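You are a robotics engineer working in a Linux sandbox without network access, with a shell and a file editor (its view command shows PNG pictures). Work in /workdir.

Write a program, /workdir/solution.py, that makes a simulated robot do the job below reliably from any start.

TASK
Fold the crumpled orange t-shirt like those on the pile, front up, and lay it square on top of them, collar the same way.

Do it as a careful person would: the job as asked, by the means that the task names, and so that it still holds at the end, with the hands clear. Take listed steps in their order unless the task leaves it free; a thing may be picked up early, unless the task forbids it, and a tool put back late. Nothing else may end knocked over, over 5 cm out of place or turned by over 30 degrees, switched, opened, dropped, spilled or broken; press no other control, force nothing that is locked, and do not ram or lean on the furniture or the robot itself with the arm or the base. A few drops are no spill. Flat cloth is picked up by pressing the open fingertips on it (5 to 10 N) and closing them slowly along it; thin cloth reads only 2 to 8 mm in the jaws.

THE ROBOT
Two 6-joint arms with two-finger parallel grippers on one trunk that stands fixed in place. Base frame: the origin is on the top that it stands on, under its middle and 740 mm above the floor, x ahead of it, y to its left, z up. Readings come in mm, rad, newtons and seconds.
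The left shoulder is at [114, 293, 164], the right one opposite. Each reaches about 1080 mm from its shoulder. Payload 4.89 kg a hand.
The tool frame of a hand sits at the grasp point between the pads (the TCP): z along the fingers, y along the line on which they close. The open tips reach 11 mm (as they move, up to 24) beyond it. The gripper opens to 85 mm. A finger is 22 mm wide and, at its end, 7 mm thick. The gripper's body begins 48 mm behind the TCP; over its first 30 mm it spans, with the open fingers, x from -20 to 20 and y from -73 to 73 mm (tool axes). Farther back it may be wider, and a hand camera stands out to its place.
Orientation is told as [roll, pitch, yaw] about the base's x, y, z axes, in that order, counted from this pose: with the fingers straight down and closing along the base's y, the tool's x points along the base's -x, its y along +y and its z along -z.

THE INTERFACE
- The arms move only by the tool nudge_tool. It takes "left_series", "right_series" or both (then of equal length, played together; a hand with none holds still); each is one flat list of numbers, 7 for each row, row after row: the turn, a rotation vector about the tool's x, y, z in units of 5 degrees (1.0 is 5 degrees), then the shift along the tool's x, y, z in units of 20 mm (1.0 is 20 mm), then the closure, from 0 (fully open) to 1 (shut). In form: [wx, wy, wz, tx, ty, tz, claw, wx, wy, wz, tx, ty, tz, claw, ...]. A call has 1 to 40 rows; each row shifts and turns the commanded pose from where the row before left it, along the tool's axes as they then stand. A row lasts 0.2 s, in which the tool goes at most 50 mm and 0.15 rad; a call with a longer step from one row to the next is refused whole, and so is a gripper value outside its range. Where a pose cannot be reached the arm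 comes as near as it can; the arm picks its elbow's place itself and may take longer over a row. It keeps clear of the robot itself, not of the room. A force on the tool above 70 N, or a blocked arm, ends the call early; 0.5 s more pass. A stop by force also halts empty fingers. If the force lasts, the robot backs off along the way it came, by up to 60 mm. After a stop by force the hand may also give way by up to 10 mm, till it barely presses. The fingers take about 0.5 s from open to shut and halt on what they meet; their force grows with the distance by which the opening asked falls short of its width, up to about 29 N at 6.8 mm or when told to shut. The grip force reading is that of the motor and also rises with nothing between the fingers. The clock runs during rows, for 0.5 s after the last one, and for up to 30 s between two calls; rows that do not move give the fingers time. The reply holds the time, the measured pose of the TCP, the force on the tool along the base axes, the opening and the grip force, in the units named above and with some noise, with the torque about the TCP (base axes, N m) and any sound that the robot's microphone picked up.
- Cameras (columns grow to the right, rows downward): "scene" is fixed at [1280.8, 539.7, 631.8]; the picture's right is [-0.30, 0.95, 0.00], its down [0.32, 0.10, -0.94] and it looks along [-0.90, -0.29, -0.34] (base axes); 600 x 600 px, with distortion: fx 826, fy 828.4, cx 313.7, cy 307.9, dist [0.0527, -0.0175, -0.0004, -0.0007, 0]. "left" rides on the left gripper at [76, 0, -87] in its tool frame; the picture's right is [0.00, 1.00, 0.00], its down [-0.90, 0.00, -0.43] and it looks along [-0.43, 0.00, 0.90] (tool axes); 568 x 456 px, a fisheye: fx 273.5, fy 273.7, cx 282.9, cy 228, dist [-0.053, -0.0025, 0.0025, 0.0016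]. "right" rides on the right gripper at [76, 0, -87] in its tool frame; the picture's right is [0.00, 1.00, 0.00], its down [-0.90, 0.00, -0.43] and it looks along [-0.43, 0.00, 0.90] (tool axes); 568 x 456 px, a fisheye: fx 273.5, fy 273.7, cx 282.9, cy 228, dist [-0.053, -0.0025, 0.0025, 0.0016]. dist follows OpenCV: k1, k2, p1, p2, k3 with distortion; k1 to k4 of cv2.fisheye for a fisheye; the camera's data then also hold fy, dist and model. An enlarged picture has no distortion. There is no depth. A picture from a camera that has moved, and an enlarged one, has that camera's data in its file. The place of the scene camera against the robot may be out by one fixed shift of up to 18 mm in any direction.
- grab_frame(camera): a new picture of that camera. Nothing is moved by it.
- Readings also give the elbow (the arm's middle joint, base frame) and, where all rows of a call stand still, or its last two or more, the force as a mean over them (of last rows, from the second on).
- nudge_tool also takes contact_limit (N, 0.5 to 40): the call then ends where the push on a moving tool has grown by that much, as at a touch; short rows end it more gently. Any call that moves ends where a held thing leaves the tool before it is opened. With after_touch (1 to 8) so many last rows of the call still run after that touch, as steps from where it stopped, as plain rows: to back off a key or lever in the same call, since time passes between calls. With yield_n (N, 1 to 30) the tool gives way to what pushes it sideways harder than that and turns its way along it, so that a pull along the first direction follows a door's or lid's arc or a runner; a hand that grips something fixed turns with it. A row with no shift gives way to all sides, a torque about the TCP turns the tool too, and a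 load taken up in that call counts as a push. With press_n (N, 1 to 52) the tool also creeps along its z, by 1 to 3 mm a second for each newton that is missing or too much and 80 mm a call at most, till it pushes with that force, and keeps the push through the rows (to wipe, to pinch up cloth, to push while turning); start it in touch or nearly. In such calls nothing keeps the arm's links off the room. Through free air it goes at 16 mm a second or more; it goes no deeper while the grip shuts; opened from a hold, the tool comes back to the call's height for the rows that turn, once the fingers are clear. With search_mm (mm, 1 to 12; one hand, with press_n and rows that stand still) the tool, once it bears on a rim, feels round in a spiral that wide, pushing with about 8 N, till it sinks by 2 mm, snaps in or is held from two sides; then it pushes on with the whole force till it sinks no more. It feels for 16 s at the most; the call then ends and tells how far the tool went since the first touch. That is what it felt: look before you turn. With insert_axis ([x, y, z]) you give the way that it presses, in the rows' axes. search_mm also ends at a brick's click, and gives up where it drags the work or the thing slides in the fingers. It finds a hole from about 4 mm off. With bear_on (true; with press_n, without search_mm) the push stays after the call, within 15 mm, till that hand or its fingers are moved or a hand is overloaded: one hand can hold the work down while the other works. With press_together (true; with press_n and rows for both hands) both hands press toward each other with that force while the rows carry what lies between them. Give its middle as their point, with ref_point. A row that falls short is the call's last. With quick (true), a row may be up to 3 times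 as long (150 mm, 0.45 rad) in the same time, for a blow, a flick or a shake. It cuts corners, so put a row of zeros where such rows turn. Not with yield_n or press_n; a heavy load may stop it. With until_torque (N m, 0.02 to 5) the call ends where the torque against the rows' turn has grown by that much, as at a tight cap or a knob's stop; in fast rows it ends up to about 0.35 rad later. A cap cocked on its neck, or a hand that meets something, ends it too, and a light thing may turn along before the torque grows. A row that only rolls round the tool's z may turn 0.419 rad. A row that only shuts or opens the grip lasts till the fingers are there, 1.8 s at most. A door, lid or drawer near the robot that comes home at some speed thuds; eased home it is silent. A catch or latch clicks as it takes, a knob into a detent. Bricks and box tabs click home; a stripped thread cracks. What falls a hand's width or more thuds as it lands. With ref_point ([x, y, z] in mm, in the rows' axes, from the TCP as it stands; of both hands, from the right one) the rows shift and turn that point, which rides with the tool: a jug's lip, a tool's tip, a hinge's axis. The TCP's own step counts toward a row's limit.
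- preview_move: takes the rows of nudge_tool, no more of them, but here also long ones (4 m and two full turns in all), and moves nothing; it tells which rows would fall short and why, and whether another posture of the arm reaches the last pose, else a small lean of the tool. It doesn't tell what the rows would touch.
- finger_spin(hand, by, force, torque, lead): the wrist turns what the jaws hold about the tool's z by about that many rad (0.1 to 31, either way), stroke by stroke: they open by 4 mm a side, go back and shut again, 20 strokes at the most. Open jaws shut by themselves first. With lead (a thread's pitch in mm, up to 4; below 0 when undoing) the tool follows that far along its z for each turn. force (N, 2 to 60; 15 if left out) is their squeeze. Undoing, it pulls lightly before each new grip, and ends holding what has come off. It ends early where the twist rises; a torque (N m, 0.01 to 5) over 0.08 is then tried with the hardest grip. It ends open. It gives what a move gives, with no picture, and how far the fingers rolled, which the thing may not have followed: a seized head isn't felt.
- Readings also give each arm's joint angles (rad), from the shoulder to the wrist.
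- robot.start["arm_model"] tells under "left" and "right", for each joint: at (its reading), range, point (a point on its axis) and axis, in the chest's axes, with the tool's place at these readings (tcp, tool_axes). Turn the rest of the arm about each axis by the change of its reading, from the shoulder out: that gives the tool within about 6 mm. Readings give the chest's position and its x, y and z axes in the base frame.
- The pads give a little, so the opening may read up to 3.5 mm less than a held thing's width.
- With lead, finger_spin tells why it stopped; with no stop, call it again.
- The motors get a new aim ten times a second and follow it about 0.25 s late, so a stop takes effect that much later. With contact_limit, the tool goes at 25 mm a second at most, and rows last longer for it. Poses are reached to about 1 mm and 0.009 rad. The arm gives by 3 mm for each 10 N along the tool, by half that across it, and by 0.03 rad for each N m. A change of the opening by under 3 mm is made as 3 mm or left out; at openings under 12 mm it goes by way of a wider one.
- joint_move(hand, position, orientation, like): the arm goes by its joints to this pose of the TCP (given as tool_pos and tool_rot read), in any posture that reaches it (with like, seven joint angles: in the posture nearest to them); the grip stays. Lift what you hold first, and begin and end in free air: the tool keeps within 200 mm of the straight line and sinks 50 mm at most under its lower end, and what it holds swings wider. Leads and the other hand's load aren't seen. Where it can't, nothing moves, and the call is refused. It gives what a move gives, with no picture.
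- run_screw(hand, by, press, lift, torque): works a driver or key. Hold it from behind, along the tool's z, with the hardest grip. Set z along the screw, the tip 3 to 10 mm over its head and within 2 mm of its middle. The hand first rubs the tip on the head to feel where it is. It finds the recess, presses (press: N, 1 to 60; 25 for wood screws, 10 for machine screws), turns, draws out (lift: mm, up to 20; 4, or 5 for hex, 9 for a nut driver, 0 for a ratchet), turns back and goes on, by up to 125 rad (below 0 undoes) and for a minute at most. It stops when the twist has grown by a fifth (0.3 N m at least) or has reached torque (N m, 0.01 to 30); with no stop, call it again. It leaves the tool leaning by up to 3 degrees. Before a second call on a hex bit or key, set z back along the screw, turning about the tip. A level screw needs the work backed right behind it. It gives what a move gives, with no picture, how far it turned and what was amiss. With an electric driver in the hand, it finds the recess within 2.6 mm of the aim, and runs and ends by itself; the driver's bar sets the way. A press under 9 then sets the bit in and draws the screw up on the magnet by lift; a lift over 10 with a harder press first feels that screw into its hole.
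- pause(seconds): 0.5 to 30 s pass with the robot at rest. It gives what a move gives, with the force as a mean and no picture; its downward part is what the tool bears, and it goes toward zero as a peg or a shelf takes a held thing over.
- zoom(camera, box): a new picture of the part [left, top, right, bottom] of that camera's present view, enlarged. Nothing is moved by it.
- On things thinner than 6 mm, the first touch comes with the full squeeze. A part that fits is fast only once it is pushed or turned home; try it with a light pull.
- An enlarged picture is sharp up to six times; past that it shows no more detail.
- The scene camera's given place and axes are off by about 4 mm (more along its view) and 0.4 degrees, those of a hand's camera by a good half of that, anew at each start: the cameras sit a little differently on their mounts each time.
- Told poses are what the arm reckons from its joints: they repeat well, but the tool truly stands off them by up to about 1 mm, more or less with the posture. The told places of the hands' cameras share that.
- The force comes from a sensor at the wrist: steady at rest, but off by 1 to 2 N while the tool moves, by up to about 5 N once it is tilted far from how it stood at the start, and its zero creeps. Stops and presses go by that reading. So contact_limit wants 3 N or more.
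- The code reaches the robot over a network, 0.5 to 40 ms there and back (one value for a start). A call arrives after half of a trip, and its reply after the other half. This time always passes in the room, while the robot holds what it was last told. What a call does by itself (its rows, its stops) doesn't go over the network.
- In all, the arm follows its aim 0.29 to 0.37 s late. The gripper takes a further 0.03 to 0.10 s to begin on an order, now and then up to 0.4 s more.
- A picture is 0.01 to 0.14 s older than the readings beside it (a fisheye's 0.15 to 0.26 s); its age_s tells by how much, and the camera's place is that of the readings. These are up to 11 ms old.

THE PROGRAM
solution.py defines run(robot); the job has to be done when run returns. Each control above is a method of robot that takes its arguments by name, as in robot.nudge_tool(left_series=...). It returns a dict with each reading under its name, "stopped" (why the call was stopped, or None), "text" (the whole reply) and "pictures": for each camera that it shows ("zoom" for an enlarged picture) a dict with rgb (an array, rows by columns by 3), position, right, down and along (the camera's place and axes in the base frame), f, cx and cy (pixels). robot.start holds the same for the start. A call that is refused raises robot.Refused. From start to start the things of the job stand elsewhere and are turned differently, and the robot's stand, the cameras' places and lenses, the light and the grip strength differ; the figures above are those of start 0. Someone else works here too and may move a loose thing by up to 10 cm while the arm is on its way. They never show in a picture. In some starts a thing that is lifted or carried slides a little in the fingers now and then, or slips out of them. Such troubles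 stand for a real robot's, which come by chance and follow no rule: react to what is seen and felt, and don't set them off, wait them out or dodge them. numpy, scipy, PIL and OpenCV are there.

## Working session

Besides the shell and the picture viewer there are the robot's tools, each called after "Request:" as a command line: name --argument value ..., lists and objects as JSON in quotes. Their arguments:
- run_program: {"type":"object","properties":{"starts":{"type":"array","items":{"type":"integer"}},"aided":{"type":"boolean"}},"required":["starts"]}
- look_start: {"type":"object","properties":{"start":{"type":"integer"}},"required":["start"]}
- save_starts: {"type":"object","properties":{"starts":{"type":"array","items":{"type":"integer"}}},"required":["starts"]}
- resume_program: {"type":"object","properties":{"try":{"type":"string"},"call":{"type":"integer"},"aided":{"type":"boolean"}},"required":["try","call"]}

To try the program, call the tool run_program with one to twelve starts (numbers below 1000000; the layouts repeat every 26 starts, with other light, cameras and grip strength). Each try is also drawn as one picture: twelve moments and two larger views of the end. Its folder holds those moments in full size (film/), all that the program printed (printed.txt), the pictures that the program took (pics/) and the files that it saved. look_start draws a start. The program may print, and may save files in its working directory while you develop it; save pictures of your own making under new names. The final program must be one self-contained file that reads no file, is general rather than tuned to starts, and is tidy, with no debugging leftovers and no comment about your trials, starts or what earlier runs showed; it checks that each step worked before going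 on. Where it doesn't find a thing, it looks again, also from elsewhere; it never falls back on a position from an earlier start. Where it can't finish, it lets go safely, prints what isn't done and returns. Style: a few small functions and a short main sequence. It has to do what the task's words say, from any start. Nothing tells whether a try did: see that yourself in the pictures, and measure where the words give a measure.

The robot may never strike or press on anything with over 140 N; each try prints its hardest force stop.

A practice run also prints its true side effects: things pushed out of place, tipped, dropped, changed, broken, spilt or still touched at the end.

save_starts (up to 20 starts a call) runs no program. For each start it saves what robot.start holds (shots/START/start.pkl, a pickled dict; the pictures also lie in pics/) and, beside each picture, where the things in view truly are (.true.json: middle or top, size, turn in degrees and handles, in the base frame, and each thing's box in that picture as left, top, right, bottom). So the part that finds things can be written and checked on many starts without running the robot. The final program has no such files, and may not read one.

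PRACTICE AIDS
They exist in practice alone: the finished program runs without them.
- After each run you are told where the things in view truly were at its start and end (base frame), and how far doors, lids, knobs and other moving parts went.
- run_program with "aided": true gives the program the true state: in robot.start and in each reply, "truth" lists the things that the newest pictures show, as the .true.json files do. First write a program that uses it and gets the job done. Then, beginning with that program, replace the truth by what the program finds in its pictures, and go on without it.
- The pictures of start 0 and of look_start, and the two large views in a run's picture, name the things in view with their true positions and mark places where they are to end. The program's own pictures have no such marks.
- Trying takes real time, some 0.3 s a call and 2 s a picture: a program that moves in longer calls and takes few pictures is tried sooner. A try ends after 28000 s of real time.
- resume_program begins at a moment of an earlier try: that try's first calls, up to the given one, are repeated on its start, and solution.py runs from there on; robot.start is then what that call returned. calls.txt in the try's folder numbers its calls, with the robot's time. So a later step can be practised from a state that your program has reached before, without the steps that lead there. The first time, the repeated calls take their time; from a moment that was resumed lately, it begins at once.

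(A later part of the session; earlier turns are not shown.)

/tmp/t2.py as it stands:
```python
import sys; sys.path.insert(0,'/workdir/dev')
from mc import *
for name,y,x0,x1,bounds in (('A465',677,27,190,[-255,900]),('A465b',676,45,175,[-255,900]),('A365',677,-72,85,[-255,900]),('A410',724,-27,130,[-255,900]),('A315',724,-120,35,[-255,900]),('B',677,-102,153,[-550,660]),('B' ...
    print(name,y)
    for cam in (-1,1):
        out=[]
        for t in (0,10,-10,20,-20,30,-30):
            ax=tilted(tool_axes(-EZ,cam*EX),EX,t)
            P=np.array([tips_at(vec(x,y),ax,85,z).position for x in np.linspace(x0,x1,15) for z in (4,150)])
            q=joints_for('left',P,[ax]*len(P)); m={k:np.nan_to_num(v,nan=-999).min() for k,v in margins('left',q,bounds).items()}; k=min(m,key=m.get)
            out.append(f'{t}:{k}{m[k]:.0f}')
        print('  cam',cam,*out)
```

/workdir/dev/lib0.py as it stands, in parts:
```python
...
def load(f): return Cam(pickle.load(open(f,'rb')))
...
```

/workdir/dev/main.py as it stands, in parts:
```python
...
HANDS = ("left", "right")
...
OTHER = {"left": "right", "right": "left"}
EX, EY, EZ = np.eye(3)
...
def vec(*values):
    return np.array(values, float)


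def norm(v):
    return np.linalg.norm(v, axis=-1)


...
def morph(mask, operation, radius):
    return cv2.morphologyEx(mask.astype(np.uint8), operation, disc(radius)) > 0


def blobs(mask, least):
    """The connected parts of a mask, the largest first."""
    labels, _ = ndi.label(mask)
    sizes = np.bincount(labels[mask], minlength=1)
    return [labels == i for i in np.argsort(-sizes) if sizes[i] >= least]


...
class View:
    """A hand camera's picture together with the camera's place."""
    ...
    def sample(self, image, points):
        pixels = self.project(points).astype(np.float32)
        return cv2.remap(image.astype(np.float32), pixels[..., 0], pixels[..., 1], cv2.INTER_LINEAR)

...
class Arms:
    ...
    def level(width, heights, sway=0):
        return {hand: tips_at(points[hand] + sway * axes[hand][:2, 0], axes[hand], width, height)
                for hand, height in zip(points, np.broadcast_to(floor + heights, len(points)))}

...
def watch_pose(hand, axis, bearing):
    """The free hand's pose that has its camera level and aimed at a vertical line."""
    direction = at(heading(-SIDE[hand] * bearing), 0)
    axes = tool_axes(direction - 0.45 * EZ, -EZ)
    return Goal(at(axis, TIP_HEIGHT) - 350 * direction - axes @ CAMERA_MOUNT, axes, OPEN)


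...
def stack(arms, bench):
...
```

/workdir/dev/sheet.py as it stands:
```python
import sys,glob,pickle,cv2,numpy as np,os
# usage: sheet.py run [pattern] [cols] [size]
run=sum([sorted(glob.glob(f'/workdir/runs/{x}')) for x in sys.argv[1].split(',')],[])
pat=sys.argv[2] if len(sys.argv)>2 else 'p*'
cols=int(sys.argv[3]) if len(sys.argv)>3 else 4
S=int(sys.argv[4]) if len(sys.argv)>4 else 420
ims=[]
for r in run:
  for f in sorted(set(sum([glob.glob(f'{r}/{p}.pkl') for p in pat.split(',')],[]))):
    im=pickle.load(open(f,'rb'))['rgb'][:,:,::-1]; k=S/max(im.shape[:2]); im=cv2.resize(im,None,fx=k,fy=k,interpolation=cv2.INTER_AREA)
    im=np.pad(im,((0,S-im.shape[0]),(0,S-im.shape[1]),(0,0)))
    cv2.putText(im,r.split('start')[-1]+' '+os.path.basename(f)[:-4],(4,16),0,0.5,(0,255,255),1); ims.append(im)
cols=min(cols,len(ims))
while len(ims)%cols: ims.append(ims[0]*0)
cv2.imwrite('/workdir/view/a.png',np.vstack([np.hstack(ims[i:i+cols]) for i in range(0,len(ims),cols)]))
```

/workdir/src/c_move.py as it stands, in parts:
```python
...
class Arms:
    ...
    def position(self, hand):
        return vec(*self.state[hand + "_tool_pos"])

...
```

View /workdir/view/a.png

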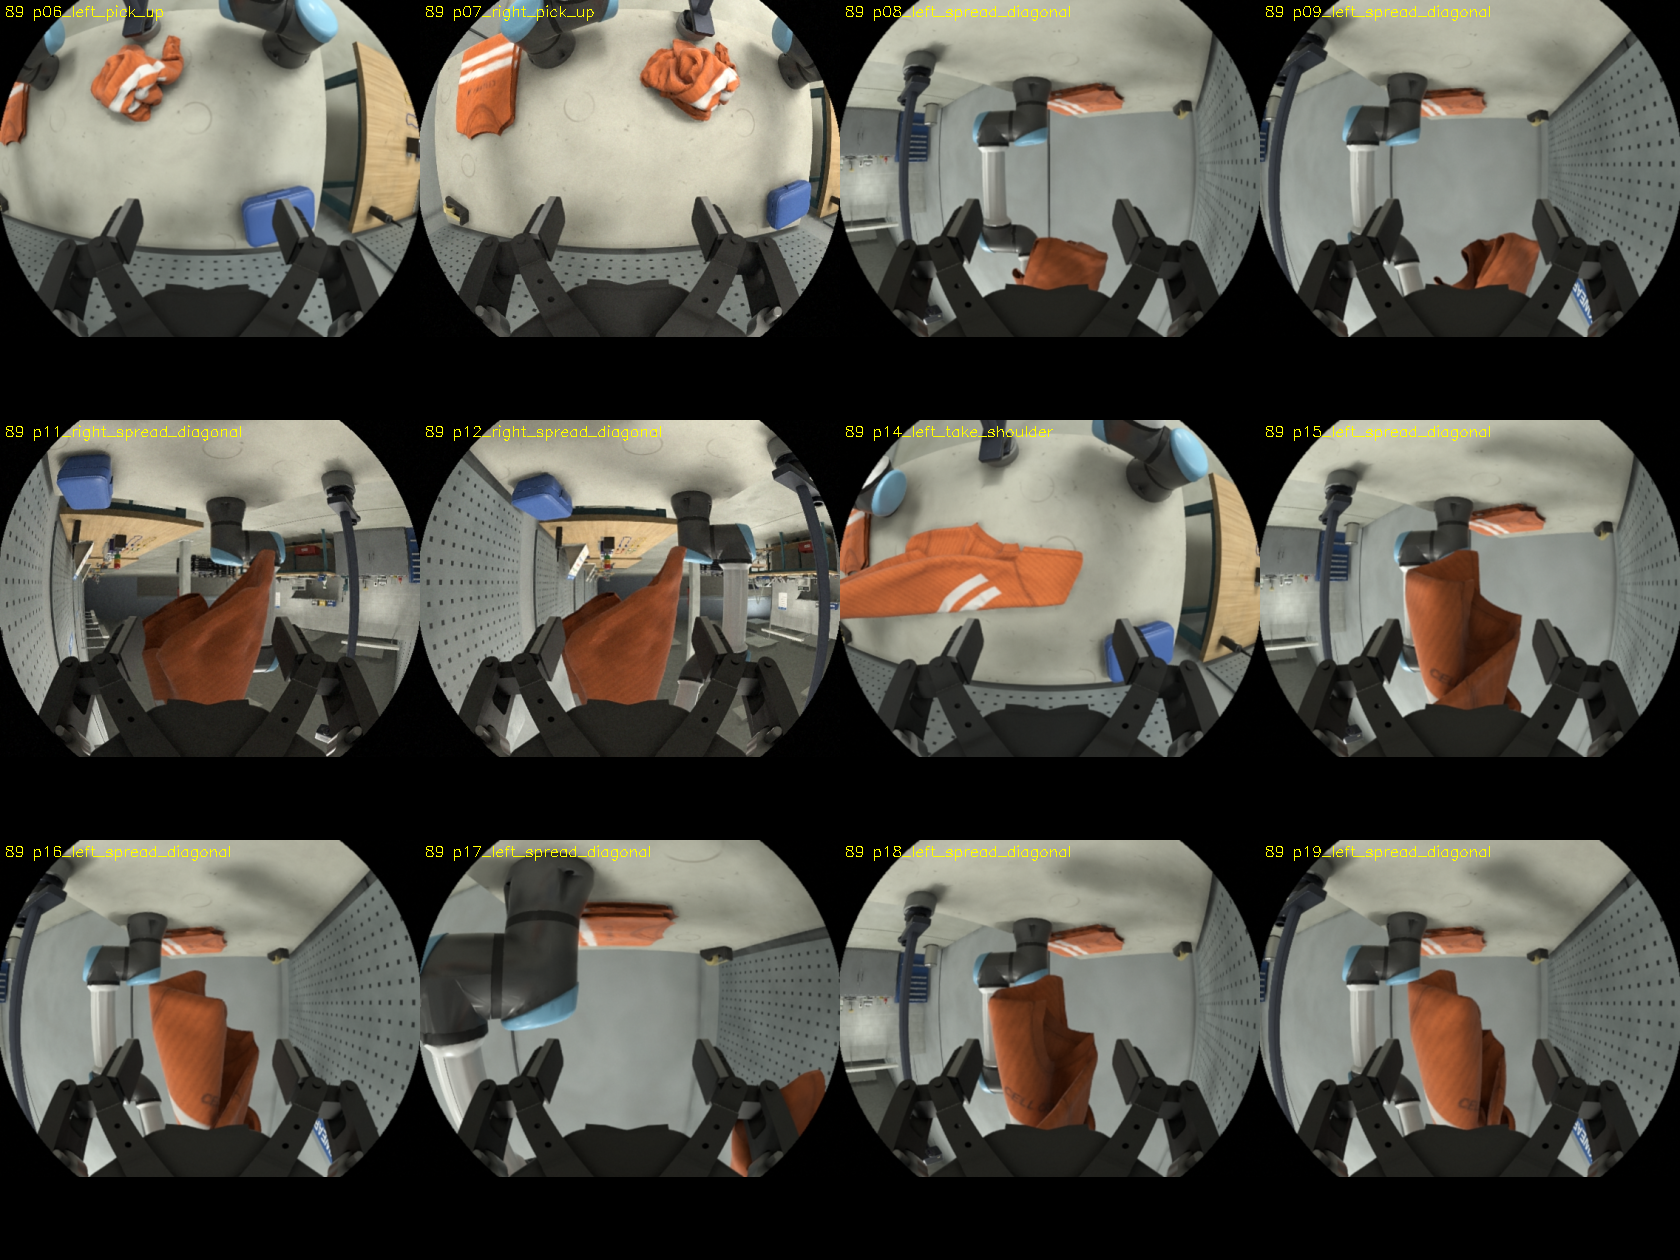

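```bash
cd /workdir && cat > /tmp/t4.py <<'E'
import sys,glob,pickle,os,re; sys.path.insert(0,'/workdir/dev')
from main import *
from multiprocessing import Pool
np.set_printoptions(suppress=True,precision=0,linewidth=200)
def lc(views, holder, k):
    across = np.arange(-220, 220, 4.0)
    offsets = np.stack(np.meshgrid(across, across), -1)
    cone = np.dstack([offsets + holder[:2], -k * norm(offsets)])
    shapes = [morph(np.any(blobs(view.orange, 600)[:1] or [view.orange], 0), cv2.MORPH_CLOSE, 5) for view in views]
    shapes = [morph(shape, cv2.MORPH_DILATE, 1) for shape in shapes]
    def sections(z):
        points = cone + z * EZ
        inside = np.all([view.sample(shape, points) > 0.5 for view, shape in zip(views, shapes)], 0)
        return [points[mask] for mask in blobs(inside, 3)]
    for z in np.arange(max(holder[2] - 820, 120), holder[2] - 200, 4):
        for tip in sections(z):
            near = [point for part in sections(z + 20) for point in part[norm(part - tip.mean(0)) < 45]]
            if near: return np.mean(near, 0)
    return vec(0,0,0)
def one(r):
    F=sorted(glob.glob(r+'/p*_spread_diagonal.pkl')); D=[pickle.load(open(f,'rb')) for f in F]; out=[]
    for i in range(len(D)-2):
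        h=F[i].split('_')[-3]
        if h not in HANDS or any(f.split('_')[-3]!=h for f in F[i:i+3]): continue
        top=D[i]['tcp'][OTHER[h]][0]
        if top[2]<900 or norm(D[i]['tcp'][h][0]-watch_pose(h,top,126).position)>15 or norm(D[i+1]['tcp'][h][0]-watch_pose(h,top,98).position)>15: continue
        V=[View(d) for d in D[i:i+3]]; t=D[i+1]['truth']
        if not t: continue
        c=np.array(t['own_corners']); c=c[c[:,2].argmin()]
        a,b,a3,b3=lc(V[:2],top,0),lc(V[:2],top,.3),lc(V,top,0),lc(V,top,.3)
        out.append((norm(a-b),norm(a3-b3),f"{r[14:]} {F[i][-30:-20]} true{c} old{a-c} new{b-c} | 3: old{a3-c} new{b3-c}"))
    return out
R=sum([sorted(glob.glob(f'/workdir/runs/{x}_*')) for x in ('025','026','027')],[])
O=sum(Pool(6).map(one,R),[])
print(len(O),np.percentile([o[0] for o in O],[50,75,90]),np.percentile([o[1] for o in O],[50,75,90]))
for o in O:
    if max(o[:2])>12: print(o[2])
E
nproc; time python /tmp/t4.py; cat dev/yoke.py
```

```text
2
69 [ 22. 198. 231.] [ 3.  6. 21.]
026_start52 2/p08_left true[ 243. -123.  297.] old[-14. -31.  20.] new[ -3. -14.  18.] | 3: old[ -2. -15.  24.] new[ -2. -11.  18.]
026_start56 6/p08_left true[ 232. -220.  261.] old[ 9. 14. 23.] new[20. 32. 28.] | 3: old[11. 16. 23.] new[21. 33. 28.]
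026_start59 9/p08_left true[ 267. -177.  264.] old[-1. 10. 19.] new[ 7. 25. 19.] | 3: old[ 4. 18. 23.] new[ 4. 17. 23.]
026_start70 0/p08_left true[ 227. -158.  279.] old[ 5. -0. 21.] new[17. 14. 24.] | 3: old[ 8.  3. 25.] new[14. 15. 23.]
026_start77 7/p08_left true[ 263. -202.  266.] old[13. 17. 25.] new[22. 30. 28.] | 3: old[ 6. 13. 25.] new[10. 18. 28.]
027_start101 1/p12_left true[ 388. -220.  243.] old[ -61. -144.   13.] new[-10.   6.  26.] | 3: old[-388.  220. -243.] new[-388.  220. -243.]
027_start80 0/p08_left true[ 267. -212.  264.] old[ 8. 27. 28.] new[17. 42. 32.] | 3: old[ 1. 17. 28.] new[ 5. 21. 31.]
027_start80 /p14_right true[302. 169. 243.] old[-24.  54.  24.] new[ 0.  0. 23.] | 3: old[-4. 12. 24.] new[-2.  2. 23.]
027_start80 /p30_right true[288. 179. 282.] old[19. 15. 26.] new[ 32. -12.  22.] | 3: old[14. 12. 26.] new[ 20. -10.  31.]
027_start82 /p12_right true[339.  96. 236.] old[-83. 124.  12.] new[-55.  72.  13.] | 3: old[-58.  66.  20.] new[-57.  66.  18.]
027_start82 2/p16_left true[ 304. -140.  233.] old[-25. -40.  19.] new[-16. -23.  12.] | 3: old[-1. 12. 19.] new[-1.  5. 17.]
027_start82 /p23_right true[250. 188. 233.] old[-135.  173.   -6.] new[ -8. -13.  23.] | 3: old[-250. -188. -233.] new[-250. -188. -233.]
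027_start82 /p26_right true[221. 150. 231.] old[-72. 124.  16.] new[-4. -3. 29.] | 3: old[-221. -150. -231.] new[-221. -150. -231.]
027_start82 /p29_right true[222. 141. 231.] old[-92. 211.   1.] new[31. 19. 32.] | 3: old[-222. -141. -231.] new[-222. -141. -231.]
027_start82 /p32_right true[230. 118. 231.] old[-98. 244.  -2.] new[25. 48. 30.] | 3: old[-30.  97.  30.] new[ 21. 104.  28.]
027_start82 /p35_right true[207. 144. 232.] old[-108.  210.   -7.] new[34. 13. 28.] | 3: old[-207. -144. -232.] new[-207. -144. -232.]
027_start82 /p38_right true[203.  92. 235.] old[-114.  263.  -15.] new[66. 74. 28.] | 3: old[-203.  -92. -235.] new[-203.  -92. -235.]
027_start85 5/p08_left true[ 270. -185.  265.] old[ -7. -21.  18.] new[ 7. 11. 19.] | 3: old[ 2. -1. 22.] new[ 4.  4. 22.]
027_start86 /p16_right true[321. 128. 305.] old[17.  1. 28.] new[ 9. 26. 29.] | 3: old[18. -1. 28.] new[12. 20. 28.]
027_start86 /p24_right true[332. 162. 231.] old[ 1. 40. 21.] new[ 7. 13. 20.] | 3: old[12.  2. 25.] new[ 8. -1. 21.]
027_start87 /p27_right true[392.  85. 404.] old[-15. -41.  -0.] new[-17. -34.   9.] | 3: old[-29.  -5.  16.] new[-24.   1.  19.]
027_start87 7/p30_left true[ 319. -194.  256.] old[ -86. -159.   -4.] new[-3. 27. 15.] | 3: old[-22.  10.  28.] new[-21.  11.  31.]
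027_start89 9/p08_left true[395. -83. 392.] old[ 9. 48.  8.] new[-0. 20. 14.] | 3: old[-13.   2.  16.] new[-12.   2.  20.]
027_start89 9/p15_left true[ 292. -192.  231.] old[-109. -168.    5.] new[-10.  13.  23.] | 3: old[-292.  192. -231.] new[-292.  192. -231.]
027_start89 9/p18_left true[ 265. -182.  231.] old[ -91. -182.    1.] new[ -1. -30.  27.] | 3: old[-265.  182. -231.] new[-265.  182. -231.]
027_start89 9/p21_left true[ 251. -180.  232.] old[ -75. -185.   -8.] new[ -9. -59.  15.] | 3: old[-251.  180. -232.] new[-251.  180. -232.]
027_start89 9/p24_left true[ 285. -200.  231.] old[ -69. -164.   -7.] new[ 1. 20. 24.] | 3: old[-285.  200. -231.] new[-285.  200. -231.]
027_start89 9/p27_left true[ 302. -206.  230.] old[-116. -158.    6.] new[ 0. 38. 26.] | 3: old[-302.  206. -230.] new[-302.  206. -230.]
027_start89 9/p30_left true[ 278. -189.  230.] old[ -50. -178.  -10.] new[ -35. -139.    3.] | 3: old[-278.  189. -230.] new[-278.  189. -230.]
027_start89 9/p33_left true[ 291. -205.  230.] old[ -69. -160.   -6.] new[ 1. 19. 26.] | 3: old[-291.  205. -230.] new[-291.  205. -230.]
027_start89 9/p36_left true[ 296. -205.  229.] old[ -77. -160.   -1.] new[ 2. 18. 32.] | 3: old[-296.  205. -229.] new[-296.  205. -229.]
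027_start89 9/p39_left true[ 253. -195.  231.] old[ -41. -171.    5.] new[21.  3. 48.] | 3: old[-253.  195. -231.] new[-253.  195. -231.]
027_start89 9/p42_left true[ 287. -212.  230.] old[ -67. -152.   -2.] new[ 9. 29. 27.] | 3: old[-287.  212. -230.] new[-287.  212. -230.]
027_start89 9/p45_left true[ 298. -210.  229.] old[ -97. -156.    7.] new[ 7. 36. 26.] | 3: old[-298.  210. -229.] new[-298.  210. -229.]
027_start89 9/p48_left true[ 250. -205.  232.] old[ -40. -161.    4.] new[36. 30. 55.] | 3: old[-250.  205. -232.] new[-250.  205. -232.]
027_start89 9/p51_left true[ 286. -213.  231.] old[ -58. -152.   -3.] new[ 4. 26. 28.] | 3: old[-286.  213. -231.] new[-286.  213. -231.]
027_start89 9/p54_left true[ 299. -208.  230.] old[ -91. -153.    6.] new[ 4. 29. 28.] | 3: old[-299.  208. -230.] new[-299.  208. -230.]
027_start89 9/p57_left true[ 258. -200.  231.] old[ -39. -167.    8.] new[20. 22. 50.] | 3: old[-258.  200. -231.] new[-258.  200. -231.]
027_start90 0/p08_left true[ 261. -194.  264.] old[12. 12. 27.] new[18. 23. 26.] | 3: old[ 7.  8. 27.] new[ 8. 14. 27.]
027_start90 /p26_right true[371. 233. 861.] old[-371. -233. -861.] new[  16.   35. -679.] | 3: old[-371. -233. -861.] new[  16.   36. -679.]
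027_start90 /p28_right true[370. 231. 860.] old[-370. -231. -860.] new[  18.   61. -683.] | 3: old[-370. -231. -860.] new[  18.   61. -683.]
027_start90 /p30_right true[370. 232. 861.] old[-370. -232. -861.] new[  18.   56. -683.] | 3: old[-370. -232. -861.] new[  18.   34. -677.]
027_start90 /p32_right true[372. 233. 862.] old[-372. -233. -862.] new[  16.   33. -678.] | 3: old[-372. -233. -862.] new[  16.   33. -678.]
027_start97 7/p08_left true[ 227. -124.  281.] old[-8. -9. 19.] new[ 3.  3. 20.] | 3: old[ 5.  6. 23.] new[ 7.  8. 20.]
import sys,glob,pickle; sys.path.insert(0,'/workdir/dev')
from main import *
np.set_printoptions(suppress=True,precision=0,linewidth=200)
ims=[]
for r in sys.argv[1].split(','):
  for f in sorted(glob.glob(f'/workdir/runs/{r}/*take_shoulder.pkl'))[int(sys.argv[2]):]:
    d=pickle.load(open(f,'rb')); t=d['truth']; h='left' if '_left_' in f else 'right'
    print(f.split('/')[-2][4:],f.split('/')[-1][:5],d['tcp'][OTHER[h]][0],'neck',np.array(t['neck']),np.array(t['own_corners']).astype(int).tolist())
    im=cv2.resize(d['rgb'][40:290,:,::-1],None,fx=.7,fy=.7).copy(); cv2.putText(im,f.split('/')[-2][9:]+f.split('/')[-1][:5],(3,14),0,.5,(0,255,255),1); ims.append(im)
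while len(ims)%4: ims.append(ims[0]*0)
cv2.imwrite('/workdir/view/a.png',np.vstack([np.hstack(ims[i:i+4]) for i in range(0,len(ims),4)]))
real	0m35.152s
user	0m50.132s
sys	0m0.345s
```

```bash
cd /workdir && python - <<'E'
s=open('/tmp/t4.py').read()
s=s.replace("cone = np.dstack([offsets + holder[:2], -k * norm(offsets)])","level = offsets + holder[:2]; depth = np.mean([norm(level - v.position[:2]) for v in views[:2]],0) / 350 if k else 0*level[...,0]+1")
s=s.replace("points = cone + z * EZ","points = np.dstack([level, 300 + (z - 300) * depth - k * norm(offsets)])").replace("top,.3)","top,.08)")
open('/tmp/t5.py','w').write(s)
E
python /tmp/t5.py | cut -c1-150
```

```text
69 [ 19. 161. 215.] [ 2.  4. 13.]
026_start56 6/p08_left true[ 232. -220.  261.] old[ 9. 14. 23.] new[17. 25. 30.] | 3: old[11. 16. 23.] new[19. 28. 30.]
026_start56 /p12_right true[265. 131. 234.] old[-3. 34. 22.] new[ 7. 16. 25.] | 3: old[ 7. 12. 30.] new[ 8.  8. 29.]
026_start59 9/p08_left true[ 267. -177.  264.] old[-1. 10. 19.] new[ 9. 26. 23.] | 3: old[ 4. 18. 23.] new[ 3. 17. 22.]
026_start63 3/p08_left true[344. -57. 415.] old[ 54.  56. -23.] new[-10. -10.  14.] | 3: old[ 2. 10.  5.] new[1. 8. 2.]
026_start63 /p11_right true[263. 125. 226.] old[-3.  3. 22.] new[  6. -11.  26.] | 3: old[  8. -14.  26.] new[  9. -15.  27.]
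026_start70 0/p08_left true[ 227. -158.  279.] old[ 5. -0. 21.] new[13.  9. 27.] | 3: old[ 8.  3. 25.] new[14. 15. 26.]
026_start74 4/p08_left true[ 274. -120.  277.] old[-6. -7. 23.] new[ 2.  3. 25.] | 3: old[ 2.  2. 27.] new[ 2.  3. 25.]
026_start77 7/p08_left true[ 263. -202.  266.] old[13. 17. 25.] new[19. 27. 29.] | 3: old[ 6. 13. 25.] new[ 9. 17. 28.]
027_start101 1/p12_left true[ 388. -220.  243.] old[ -61. -144.   13.] new[-9. 10. 26.] | 3: old[-388.  220. -243.] new[-388.  220. -243.]
027_start80 0/p08_left true[ 267. -212.  264.] old[ 8. 27. 28.] new[16. 39. 33.] | 3: old[ 1. 17. 28.] new[ 4. 19. 32.]
027_start80 /p14_right true[302. 169. 243.] old[-24.  54.  24.] new[-0.  0. 29.] | 3: old[-4. 12. 24.] new[-2.  1. 29.]
027_start80 0/p18_left true[ 411. -190.  223.] old[-19.  -5.  29.] new[-20.   8.  32.] | 3: old[-20.  -7.  29.] new[-21.  -4.  30.]
027_start80 /p30_right true[288. 179. 282.] old[19. 15. 26.] new[ 34. -14.  23.] | 3: old[14. 12. 26.] new[ 44. -45.  25.]
027_start82 /p12_right true[339.  96. 236.] old[-83. 124.  12.] new[-8. -2. 14.] | 3: old[-58.  66.  20.] new[-58.  62.  19.]
027_start82 2/p16_left true[ 304. -140.  233.] old[-25. -40.  19.] new[-5.  9. 17.] | 3: old[-1. 12. 19.] new[-1. 15. 18.]
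027_start82 2/p20_left true[ 247. -202.  533.] old[ 9. 32.  2.] new[-0. 14. 15.] | 3: old[-2.  8. 18.] new[-3.  6. 24.]
027_start82 /p23_right true[250. 188. 233.] old[-135.  173.   -6.] new[-12.  -6.  22.] | 3: old[-250. -188. -233.] new[-250. -188. -233.]
027_start82 /p26_right true[221. 150. 231.] old[-72. 124.  16.] new[  8. -26.  31.] | 3: old[-221. -150. -231.] new[-221. -150. -231.]
027_start82 /p29_right true[222. 141. 231.] old[-92. 211.   1.] new[  8. -10.  27.] | 3: old[-222. -141. -231.] new[-222. -141. -231.]
027_start82 /p32_right true[230. 118. 231.] old[-98. 244.  -2.] new[ 16. -12.  27.] | 3: old[-30.  97.  30.] new[  1. 103.  35.]
027_start82 /p35_right true[207. 144. 232.] old[-108.  210.   -7.] new[ 7.  5. 28.] | 3: old[-207. -144. -232.] new[-207. -144. -232.]
027_start82 /p38_right true[203.  92. 235.] old[-114.  263.  -15.] new[37. 55. 28.] | 3: old[-203.  -92. -235.] new[-203.  -92. -235.]
027_start85 5/p08_left true[ 270. -185.  265.] old[ -7. -21.  18.] new[ 7.  9. 21.] | 3: old[ 2. -1. 22.] new[ 3.  0. 25.]
027_start86 /p16_right true[321. 128. 305.] old[17.  1. 28.] new[13. 19. 27.] | 3: old[18. -1. 28.] new[14. 15. 27.]
027_start86 /p24_right true[332. 162. 231.] old[ 1. 40. 21.] new[11.  7. 27.] | 3: old[12.  2. 25.] new[13. -7. 29.]
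027_start86 6/p28_left true[ 333. -124.  224.] old[-11. -30.  19.] new[ -6. -13.  21.] | 3: old[-1.  2. 27.] new[-2.  4. 26.]
027_start87 /p27_right true[392.  85. 404.] old[-15. -41.  -0.] new[-70.  83.  50.] | 3: old[-29.  -5.  16.] new[-63.  78.  47.]
027_start87 7/p30_left true[ 319. -194.  256.] old[ -86. -159.   -4.] new[ 2. 14. 21.] | 3: old[-22.  10.  28.] new[-22.  10.  28.]
027_start89 9/p08_left true[395. -83. 392.] old[ 9. 48.  8.] new[-53. -70.  58.] | 3: old[-13.   2.  16.] new[-51. -76.  60.]
027_start89 /p11_right true[241. 128. 238.] old[ 10. -11.  23.] new[ 17. -22.  26.] | 3: old[ 14. -19.  23.] new[ 16. -19.  26.]
027_start89 9/p15_left true[ 292. -192.  231.] old[-109. -168.    5.] new[-10.  19.  27.] | 3: old[-292.  192. -231.] new[-292.  192. -231.]
027_start89 9/p18_left true[ 265. -182.  231.] old[ -91. -182.    1.] new[ -1. -31.  30.] | 3: old[-265.  182. -231.] new[-265.  182. -231.]
027_start89 9/p21_left true[ 251. -180.  232.] old[ -75. -185.   -8.] new[-28. -96.  17.] | 3: old[-251.  180. -232.] new[-251.  180. -232.]
027_start89 9/p24_left true[ 285. -200.  231.] old[ -69. -164.   -7.] new[-11. -17.  26.] | 3: old[-285.  200. -231.] new[-285.  200. -231.]
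027_start89 9/p27_left true[ 302. -206.  230.] old[-116. -158.    6.] new[-0. 40. 31.] | 3: old[-302.  206. -230.] new[-302.  206. -230.]
027_start89 9/p30_left true[ 278. -189.  230.] old[ -50. -178.  -10.] new[ -45. -169.    8.] | 3: old[-278.  189. -230.] new[-278.  189. -230.]
027_start89 9/p33_left true[ 291. -205.  230.] old[ -69. -160.   -6.] new[ 3. 23. 28.] | 3: old[-291.  205. -230.] new[-291.  205. -230.]
027_start89 9/p36_left true[ 296. -205.  229.] old[ -77. -160.   -1.] new[ 2.  6. 32.] | 3: old[-296.  205. -229.] new[-296.  205. -229.]
027_start89 9/p39_left true[ 253. -195.  231.] old[ -41. -171.    5.] new[ -31. -177.   18.] | 3: old[-253.  195. -231.] new[-253.  195. -231.]
027_start89 9/p42_left true[ 287. -212.  230.] old[ -67. -152.   -2.] new[ 0. -1. 28.] | 3: old[-287.  212. -230.] new[-287.  212. -230.]
027_start89 9/p45_left true[ 298. -210.  229.] old[ -97. -156.    7.] new[ 4. 32. 30.] | 3: old[-298.  210. -229.] new[-298.  210. -229.]
027_start89 9/p48_left true[ 250. -205.  232.] old[ -40. -161.    4.] new[ -27. -157.   24.] | 3: old[-250.  205. -232.] new[-250.  205. -232.]
027_start89 9/p51_left true[ 286. -213.  231.] old[ -58. -152.   -3.] new[ 2. 19. 30.] | 3: old[-286.  213. -231.] new[-286.  213. -231.]
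027_start89 9/p54_left true[ 299. -208.  230.] old[ -91. -153.    6.] new[ 8. 37. 30.] | 3: old[-299.  208. -230.] new[-299.  208. -230.]
027_start89 9/p57_left true[ 258. -200.  231.] old[ -39. -167.    8.] new[ -20. -159.   26.] | 3: old[-258.  200. -231.] new[-258.  200. -231.]
027_start97 7/p08_left true[ 227. -124.  281.] old[-8. -9. 19.] new[ 3.  4. 21.] | 3: old[ 5.  6. 23.] new[ 6.  7. 21.]
```

```bash
cd /workdir && python dev/yoke.py '027_start101,027_start80,027_start85,027_start86,027_start87,027_start89,027_start82' 0
```

```text
start101 p11_l [ 347. -305.  407.] neck [278.  56.  12.] [[283, -179, 8], [356, -327, 405], [267, -252, 1], [295, 232, 1]]
start101 p18_r [347. 317. 420.] neck [268. 326. 114.] [[339, 119, 2], [329, -247, 3], [156, 33, 2], [345, 340, 417]]
start101 p22_l [ 346. -314.  419.] neck [252.  66.  11.] [[338, -340, 10], [337, -339, 388], [195, -260, 1], [407, 216, 2]]
start80 p11_r [364. 303. 406.] neck [230. -62.   2.] [[335, 291, 14], [378, 333, 373], [224, 267, 1], [360, -246, 4]]
start80 p17_l [ 365. -316.  420.] neck [ 298. -361.  113.] [[314, 227, 6], [291, -118, 6], [365, -340, 421], [185, -51, 2]]
start80 p21_r [364. 318. 421.] neck [285. -12.   7.] [[364, 353, 417], [287, 288, 22], [388, -201, 12], [245, 286, 1]]
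start80 p33_l [ 366. -284.  388.] neck [ 394. -271.  385.] [[265, -143, 5], [423, 75, 5], [294, -260, 42], [359, -314, 385]]
start85 p11_r [365. 309. 412.] neck [237. -50.   2.] [[290, 268, 21], [375, 332, 398], [235, 290, 1], [363, -237, 7]]
start85 p21_r [363. 298. 402.] neck [ 369. -180.    6.] [[391, 351, 2], [359, 319, 396], [238, 149, 1], [235, -181, 4]]
start86 p11_r [341. 303. 407.] neck [187. -84.   2.] [[333, 238, 2], [341, 315, 380], [199, 203, 1], [347, -293, 8]]
start86 p19_l [ 341. -285.  387.] neck [ 315. -337.  104.] [[316, 253, 4], [275, -16, 7], [347, -313, 375], [143, -58, 2]]
start86 p23_r [341. 310. 414.] neck [286.   6.   2.] [[341, 337, 383], [290, 271, 37], [340, -211, 7], [265, 299, 1]]
start86 p27_l [ 339. -316.  418.] neck [ 318. -352.  155.] [[332, 212, 2], [336, -133, 2], [341, -344, 416], [204, -109, 2]]
start86 p31_r [340. 315. 418.] neck [282. -29.   2.] [[341, 344, 412], [354, 311, 2], [391, -223, 11], [260, 305, 2]]
start87 p11_r [365. 301. 405.] neck [229. -54.   2.] [[287, 267, 18], [368, 340, 396], [216, 277, 1], [362, -250, 5]]
start87 p33_r [363. 307. 410.] neck [332. 357. 103.] [[326, 64, 7], [320, -258, 7], [169, 74, 1], [370, 331, 418]]
start87 p37_l [ 364. -313.  417.] neck [267.  23.   2.] [[306, -289, 21], [373, -342, 402], [213, -286, 1], [383, 212, 13]]
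start89 p14_l [ 347. -316.  419.] neck [253.  -5.   2.] [[303, -264, 23], [337, -335, 410], [308, -307, 1], [318, 215, 8]]
start82 p11_r [255. 303. 405.] neck [152. -49.  26.] [[260, 267, 2], [259, 317, 390], [128, 223, 1], [227, -261, 18]]
start82 p15_l [ 254. -317.  418.] neck [ 217. -359.  180.] [[191, -69, 5], [252, 212, 15], [151, -101, 1], [249, -334, 361]]
start82 p19_r [255. 319. 421.] neck [239. -40.  15.] [[240, 348, 11], [260, 329, 393], [199, 214, 1], [221, -201, 1]]
```

View /workdir/view/a.png

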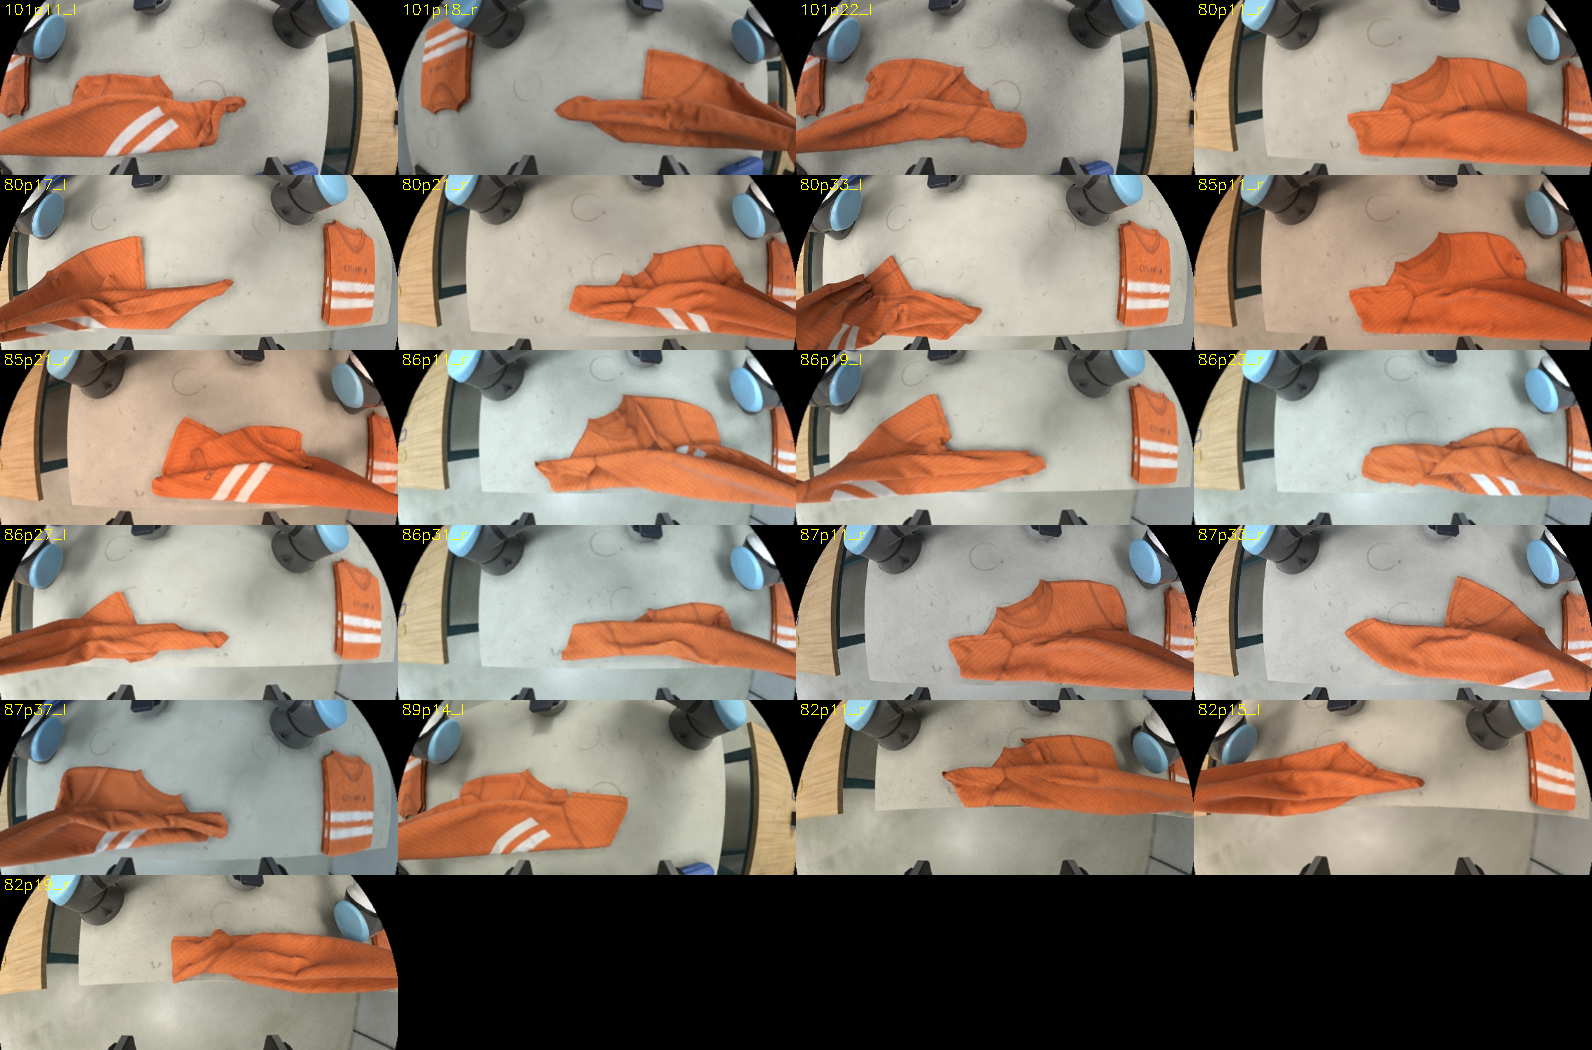

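```bash
cd /workdir && python dev/sheet.py '027_start101,027_start85,027_start80' 'p*left_take_side,p*left_take_cross*' 5 340; grep -E "left \[\[" runs/027_start101/log.txt | tail -6
```

```text
  #83 p23 left [[373, -304, 5], [151, -331, 10], [128, 209, 15], [534, 182, 2], [197, 333, 3]] 41.0
  #92 p25 left [[181, -325, 14], [345, -310, 2], [458, 207, 1], [150, 215, 5], [116, 352, 4]] 51.0
  #101 p27 left [[358, -344, 2], [191, -312, 19], [183, 255, 5], [506, 139, 1], [206, 326, 2]] 59.0
  #110 p29 left [[185, -314, 8], [325, -282, 2], [433, 220, 1], [148, 220, 9], [112, 371, 15]] 64.0
  #119 p31 left [[213, -308, 2], [321, -334, 9], [199, 197, 8], [316, 163, 1], [249, 336, 2]] 34.0
  #134 p37 left [[195, 149, 1], [332, 133, 2], [203, 86, 34], [275, 125, 21], [261, 207, 2]] 42.0
```

View /workdir/view/a.png

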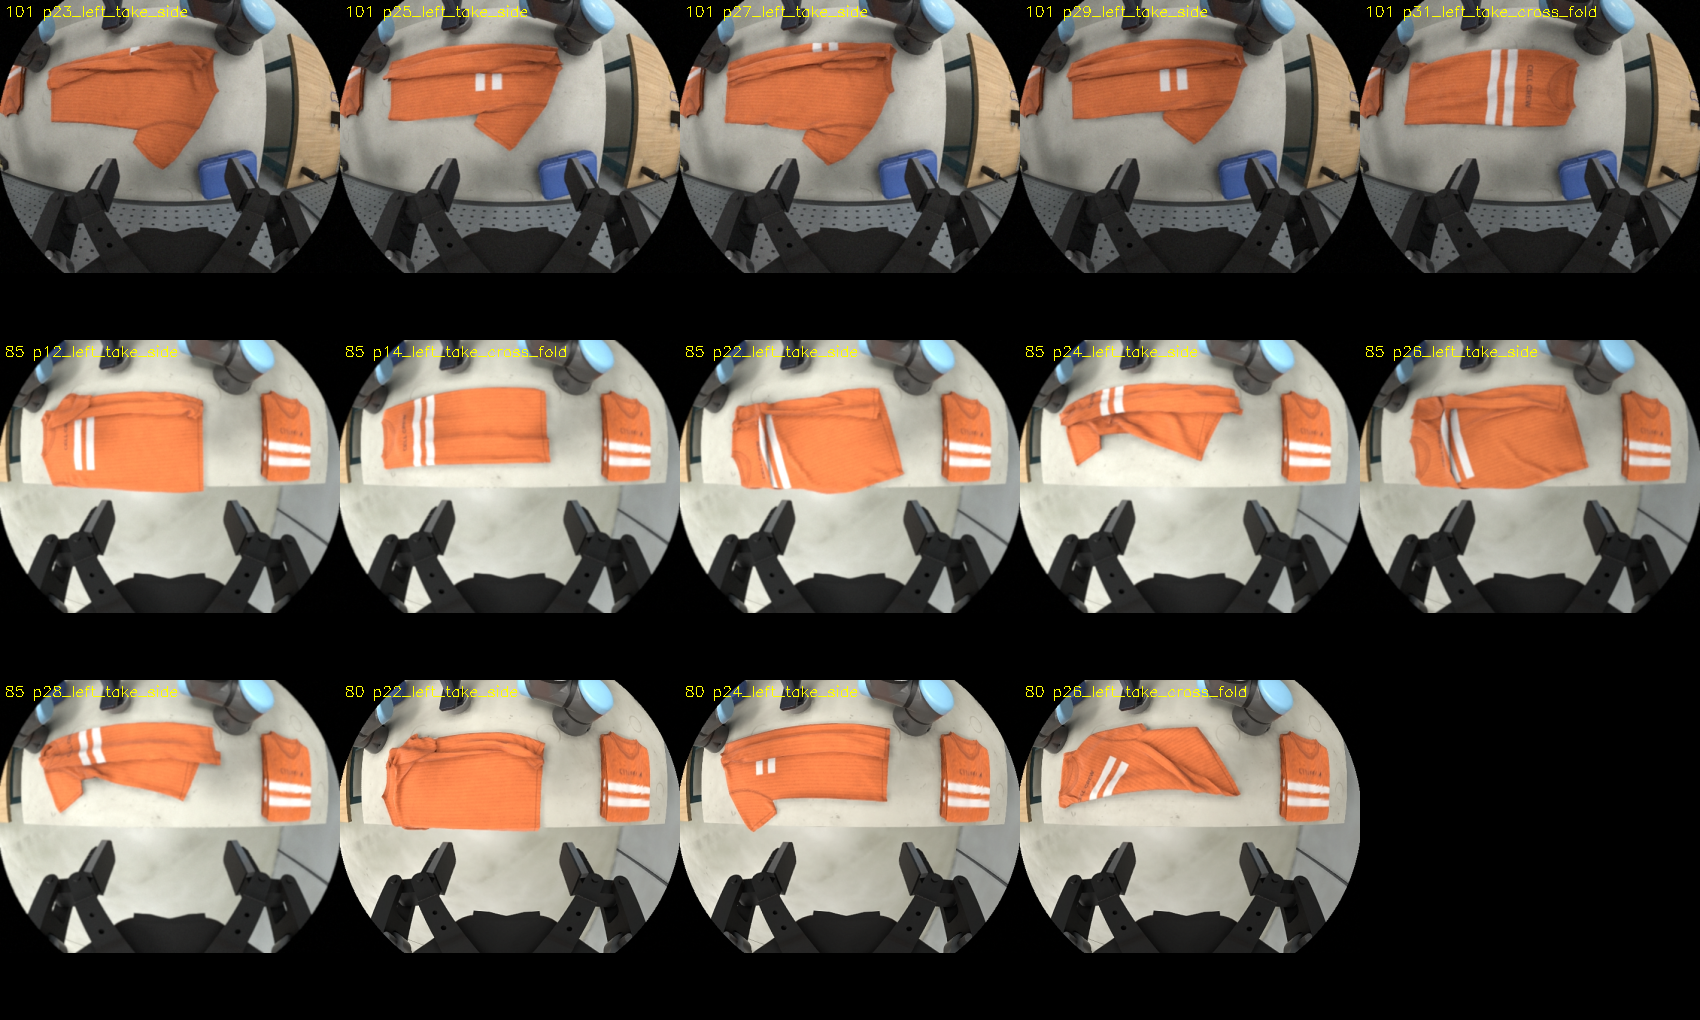

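```bash
cd /workdir && rm -rf old/src027 && cp -r src old/src027 && grep -h "fold_line ->" runs/02[5-7]_*/log.txt | python -c "
import sys,re,numpy as np
for l in sys.stdin:
    v=[float(x) for x in re.findall(r'-?\d+\.\d*',l)]; d=np.subtract(v[:2],v[2:]); print(round(np.hypot(*d)),round(np.degrees(np.arctan(d[0]/d[1]))),end='; ')
"; echo; grep -B12 -A3 "an arm fell short" runs/027_start90/log.txt | cut -c1-330; python - <<'E'
s=open('/tmp/t4.py').read()
s=s.replace("    cone = np.dstack([offsets + holder[:2], -k * norm(offsets)])\n","")
s=s.replace("def sections(z):","def sections(points):").replace("        points = cone + z * EZ\n","")
s=s.replace("        for tip in sections(z):","        cone = np.dstack([offsets + holder[:2], z - k*norm(offsets) * max(300 - z, 0) / 170])\n        for tip in sections(cone):").replace("sections(z + 20)","sections(cone + 20*EZ)").replace("top,.3)","top,1)")
open('/tmp/t5.py','w').write(s)
E
python /tmp/t5.py | cut -c1-150
```

```text
578 -1; 589 -2; 586 -5; 582 0; 580 -1; 581 -2; 580 0; 583 -3; 585 -3; 597 -5; 580 1; 584 -4; 601 -2; 586 -1; 576 -1; 588 -4; 603 -3; 578 -1; 579 -3; 579 -3; 
  #78 p23 left [[82, 652, 5], [75, 752, 9], [68, 640, 54], [56, 753, 51], [116, 699, 2]] 89.0
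  #79 p24 right
  #80 mv8 t=163.5 r=2610 L[398 722 439] F[ 0.  -0.8  0.9] w83.6 
  #81 p25 left [[82, 652, 5], [75, 752, 9], [68, 640, 54], [56, 753, 51], [116, 699, 2]] 89.0
  #82 mv4 t=165.2 r=2614 R[ 450 -500  420] F[ 0.6  0.8 -0.4] w85.2 
  #83 mv8 t=167.5 r=2638 L[189 711  70] F[-0.6 -0.4  2.3] w60.4 
  #84 mv6 t=169.3 r=2708 L[191 710  72] F[-1.4 -2.2  3.8] w10.0 
  #85 mv1 t=170.1 r=2732 L[190 710  71] F[-1.1 -1.   5. ] w10.0 
  pick_up -> left
== spread_diagonal
  #86 mv3 t=171.4 r=2780 L[191 710 178] F[-1.1  0.1 -1.2] w9.6 
  #87 mv7 t=181.2 r=3395 R[ 515 -103  375] F[ 1.2  1.8 -1.9] w40.4 
  !! an arm fell short
  #88 mv7 t=183.2 r=3439 R[ 548 -147  438] F[ 0.6  2.8 -2.5] w40.4 
  #89 mv9 t=185.7 r=3492 R[ 451 -500  420] F[ 0.3 -0.1 -0.5] w85.2 
== spread_diagonal
69 [ 13. 191. 223.] [1. 4. 9.]
026_start59 9/p08_left true[ 267. -177.  264.] old[-1. 10. 19.] new[ 6. 22. 23.] | 3: old[ 4. 18. 23.] new[ 3. 17. 23.]
026_start64 4/p08_left true[ 252. -150.  292.] old[ 6. -1. 23.] new[  1. -13.  26.] | 3: old[ 2. -7. 23.] new[ 2. -8. 26.]
027_start101 1/p12_left true[ 388. -220.  243.] old[ -61. -144.   13.] new[-11.  -0.  24.] | 3: old[-388.  220. -243.] new[-388.  220. -243.]
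027_start80 0/p08_left true[ 267. -212.  264.] old[ 8. 27. 28.] new[15. 37. 31.] | 3: old[ 1. 17. 28.] new[ 2. 19. 29.]
027_start80 /p14_right true[302. 169. 243.] old[-24.  54.  24.] new[-1.  3. 24.] | 3: old[-4. 12. 24.] new[-2.  4. 24.]
027_start80 /p30_right true[288. 179. 282.] old[19. 15. 26.] new[31. -7. 24.] | 3: old[14. 12. 26.] new[ 43. -45.  28.]
027_start82 /p12_right true[339.  96. 236.] old[-83. 124.  12.] new[-53.  71.  11.] | 3: old[-58.  66.  20.] new[-56.  67.  17.]
027_start82 2/p16_left true[ 304. -140.  233.] old[-25. -40.  19.] new[-15. -24.  11.] | 3: old[-1. 12. 19.] new[-1.  6. 19.]
027_start82 /p23_right true[250. 188. 233.] old[-135.  173.   -6.] new[-11.  -9.  22.] | 3: old[-250. -188. -233.] new[-250. -188. -233.]
027_start82 /p26_right true[221. 150. 231.] old[-72. 124.  16.] new[-8.  3. 29.] | 3: old[-221. -150. -231.] new[-221. -150. -231.]
027_start82 /p29_right true[222. 141. 231.] old[-92. 211.   1.] new[ 8. 27. 28.] | 3: old[-222. -141. -231.] new[-222. -141. -231.]
027_start82 /p32_right true[230. 118. 231.] old[-98. 244.  -2.] new[17. 52. 29.] | 3: old[-30.  97.  30.] new[ 23. 103.  28.]
027_start82 /p35_right true[207. 144. 232.] old[-108.  210.   -7.] new[14. 26. 26.] | 3: old[-207. -144. -232.] new[-207. -144. -232.]
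027_start82 /p38_right true[203.  92. 235.] old[-114.  263.  -15.] new[65. 75. 28.] | 3: old[-203.  -92. -235.] new[-203.  -92. -235.]
027_start85 5/p08_left true[ 270. -185.  265.] old[ -7. -21.  18.] new[ 4.  2. 22.] | 3: old[ 2. -1. 22.] new[ 3.  1. 22.]
027_start86 /p24_right true[332. 162. 231.] old[ 1. 40. 21.] new[ 6. 16. 23.] | 3: old[12.  2. 25.] new[ 9. -1. 24.]
027_start87 7/p30_left true[ 319. -194.  256.] old[ -86. -159.   -4.] new[ 3. 10. 17.] | 3: old[-22.  10.  28.] new[-21.  10.  31.]
027_start89 9/p15_left true[ 292. -192.  231.] old[-109. -168.    5.] new[-10.  14.  23.] | 3: old[-292.  192. -231.] new[-292.  192. -231.]
027_start89 9/p18_left true[ 265. -182.  231.] old[ -91. -182.    1.] new[ -1. -32.  25.] | 3: old[-265.  182. -231.] new[-265.  182. -231.]
027_start89 9/p21_left true[ 251. -180.  232.] old[ -75. -185.   -8.] new[-12. -65.  14.] | 3: old[-251.  180. -232.] new[-251.  180. -232.]
027_start89 9/p24_left true[ 285. -200.  231.] old[ -69. -164.   -7.] new[ 1. 21. 24.] | 3: old[-285.  200. -231.] new[-285.  200. -231.]
027_start89 9/p27_left true[ 302. -206.  230.] old[-116. -158.    6.] new[-4. 35. 28.] | 3: old[-302.  206. -230.] new[-302.  206. -230.]
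027_start89 9/p30_left true[ 278. -189.  230.] old[ -50. -178.  -10.] new[ -42. -153.    3.] | 3: old[-278.  189. -230.] new[-278.  189. -230.]
027_start89 9/p33_left true[ 291. -205.  230.] old[ -69. -160.   -6.] new[ 1. 21. 26.] | 3: old[-291.  205. -230.] new[-291.  205. -230.]
027_start89 9/p36_left true[ 296. -205.  229.] old[ -77. -160.   -1.] new[ 1. 12. 32.] | 3: old[-296.  205. -229.] new[-296.  205. -229.]
027_start89 9/p42_left true[ 287. -212.  230.] old[ -67. -152.   -2.] new[ 9. 31. 27.] | 3: old[-287.  212. -230.] new[-287.  212. -230.]
027_start89 9/p45_left true[ 298. -210.  229.] old[ -97. -156.    7.] new[ 7. 36. 25.] | 3: old[-298.  210. -229.] new[-298.  210. -229.]
027_start89 9/p48_left true[ 250. -205.  232.] old[ -40. -161.    4.] new[ -34. -145.   16.] | 3: old[-250.  205. -232.] new[-250.  205. -232.]
027_start89 9/p51_left true[ 286. -213.  231.] old[ -58. -152.   -3.] new[ 2. 21. 28.] | 3: old[-286.  213. -231.] new[-286.  213. -231.]
027_start89 9/p54_left true[ 299. -208.  230.] old[ -91. -153.    6.] new[ 4. 30. 28.] | 3: old[-299.  208. -230.] new[-299.  208. -230.]
027_start89 9/p57_left true[ 258. -200.  231.] old[ -39. -167.    8.] new[ -28. -137.   19.] | 3: old[-258.  200. -231.] new[-258.  200. -231.]
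027_start90 0/p08_left true[ 261. -194.  264.] old[12. 12. 27.] new[16. 24. 25.] | 3: old[ 7.  8. 27.] new[ 8. 11. 29.]
027_start90 /p26_right true[371. 233. 861.] old[-371. -233. -861.] new[ -13.   13. -696.] | 3: old[-371. -233. -861.] new[ -13.   12. -696.]
027_start90 /p28_right true[370. 231. 860.] old[-370. -231. -860.] new[ -18.   19. -695.] | 3: old[-370. -231. -860.] new[ -17.   18. -695.]
027_start90 /p30_right true[370. 232. 861.] old[-370. -232. -861.] new[ -18.   22. -698.] | 3: old[-370. -232. -861.] new[ -20.   23. -698.]
027_start90 /p32_right true[372. 233. 862.] old[-372. -233. -862.] new[ -19.   19. -697.] | 3: old[-372. -233. -862.] new[ -18.   19. -697.]
027_start97 7/p08_left true[ 227. -124.  281.] old[-8. -9. 19.] new[ 0.  0. 22.] | 3: old[ 5.  6. 23.] new[ 5.  6. 22.]
```

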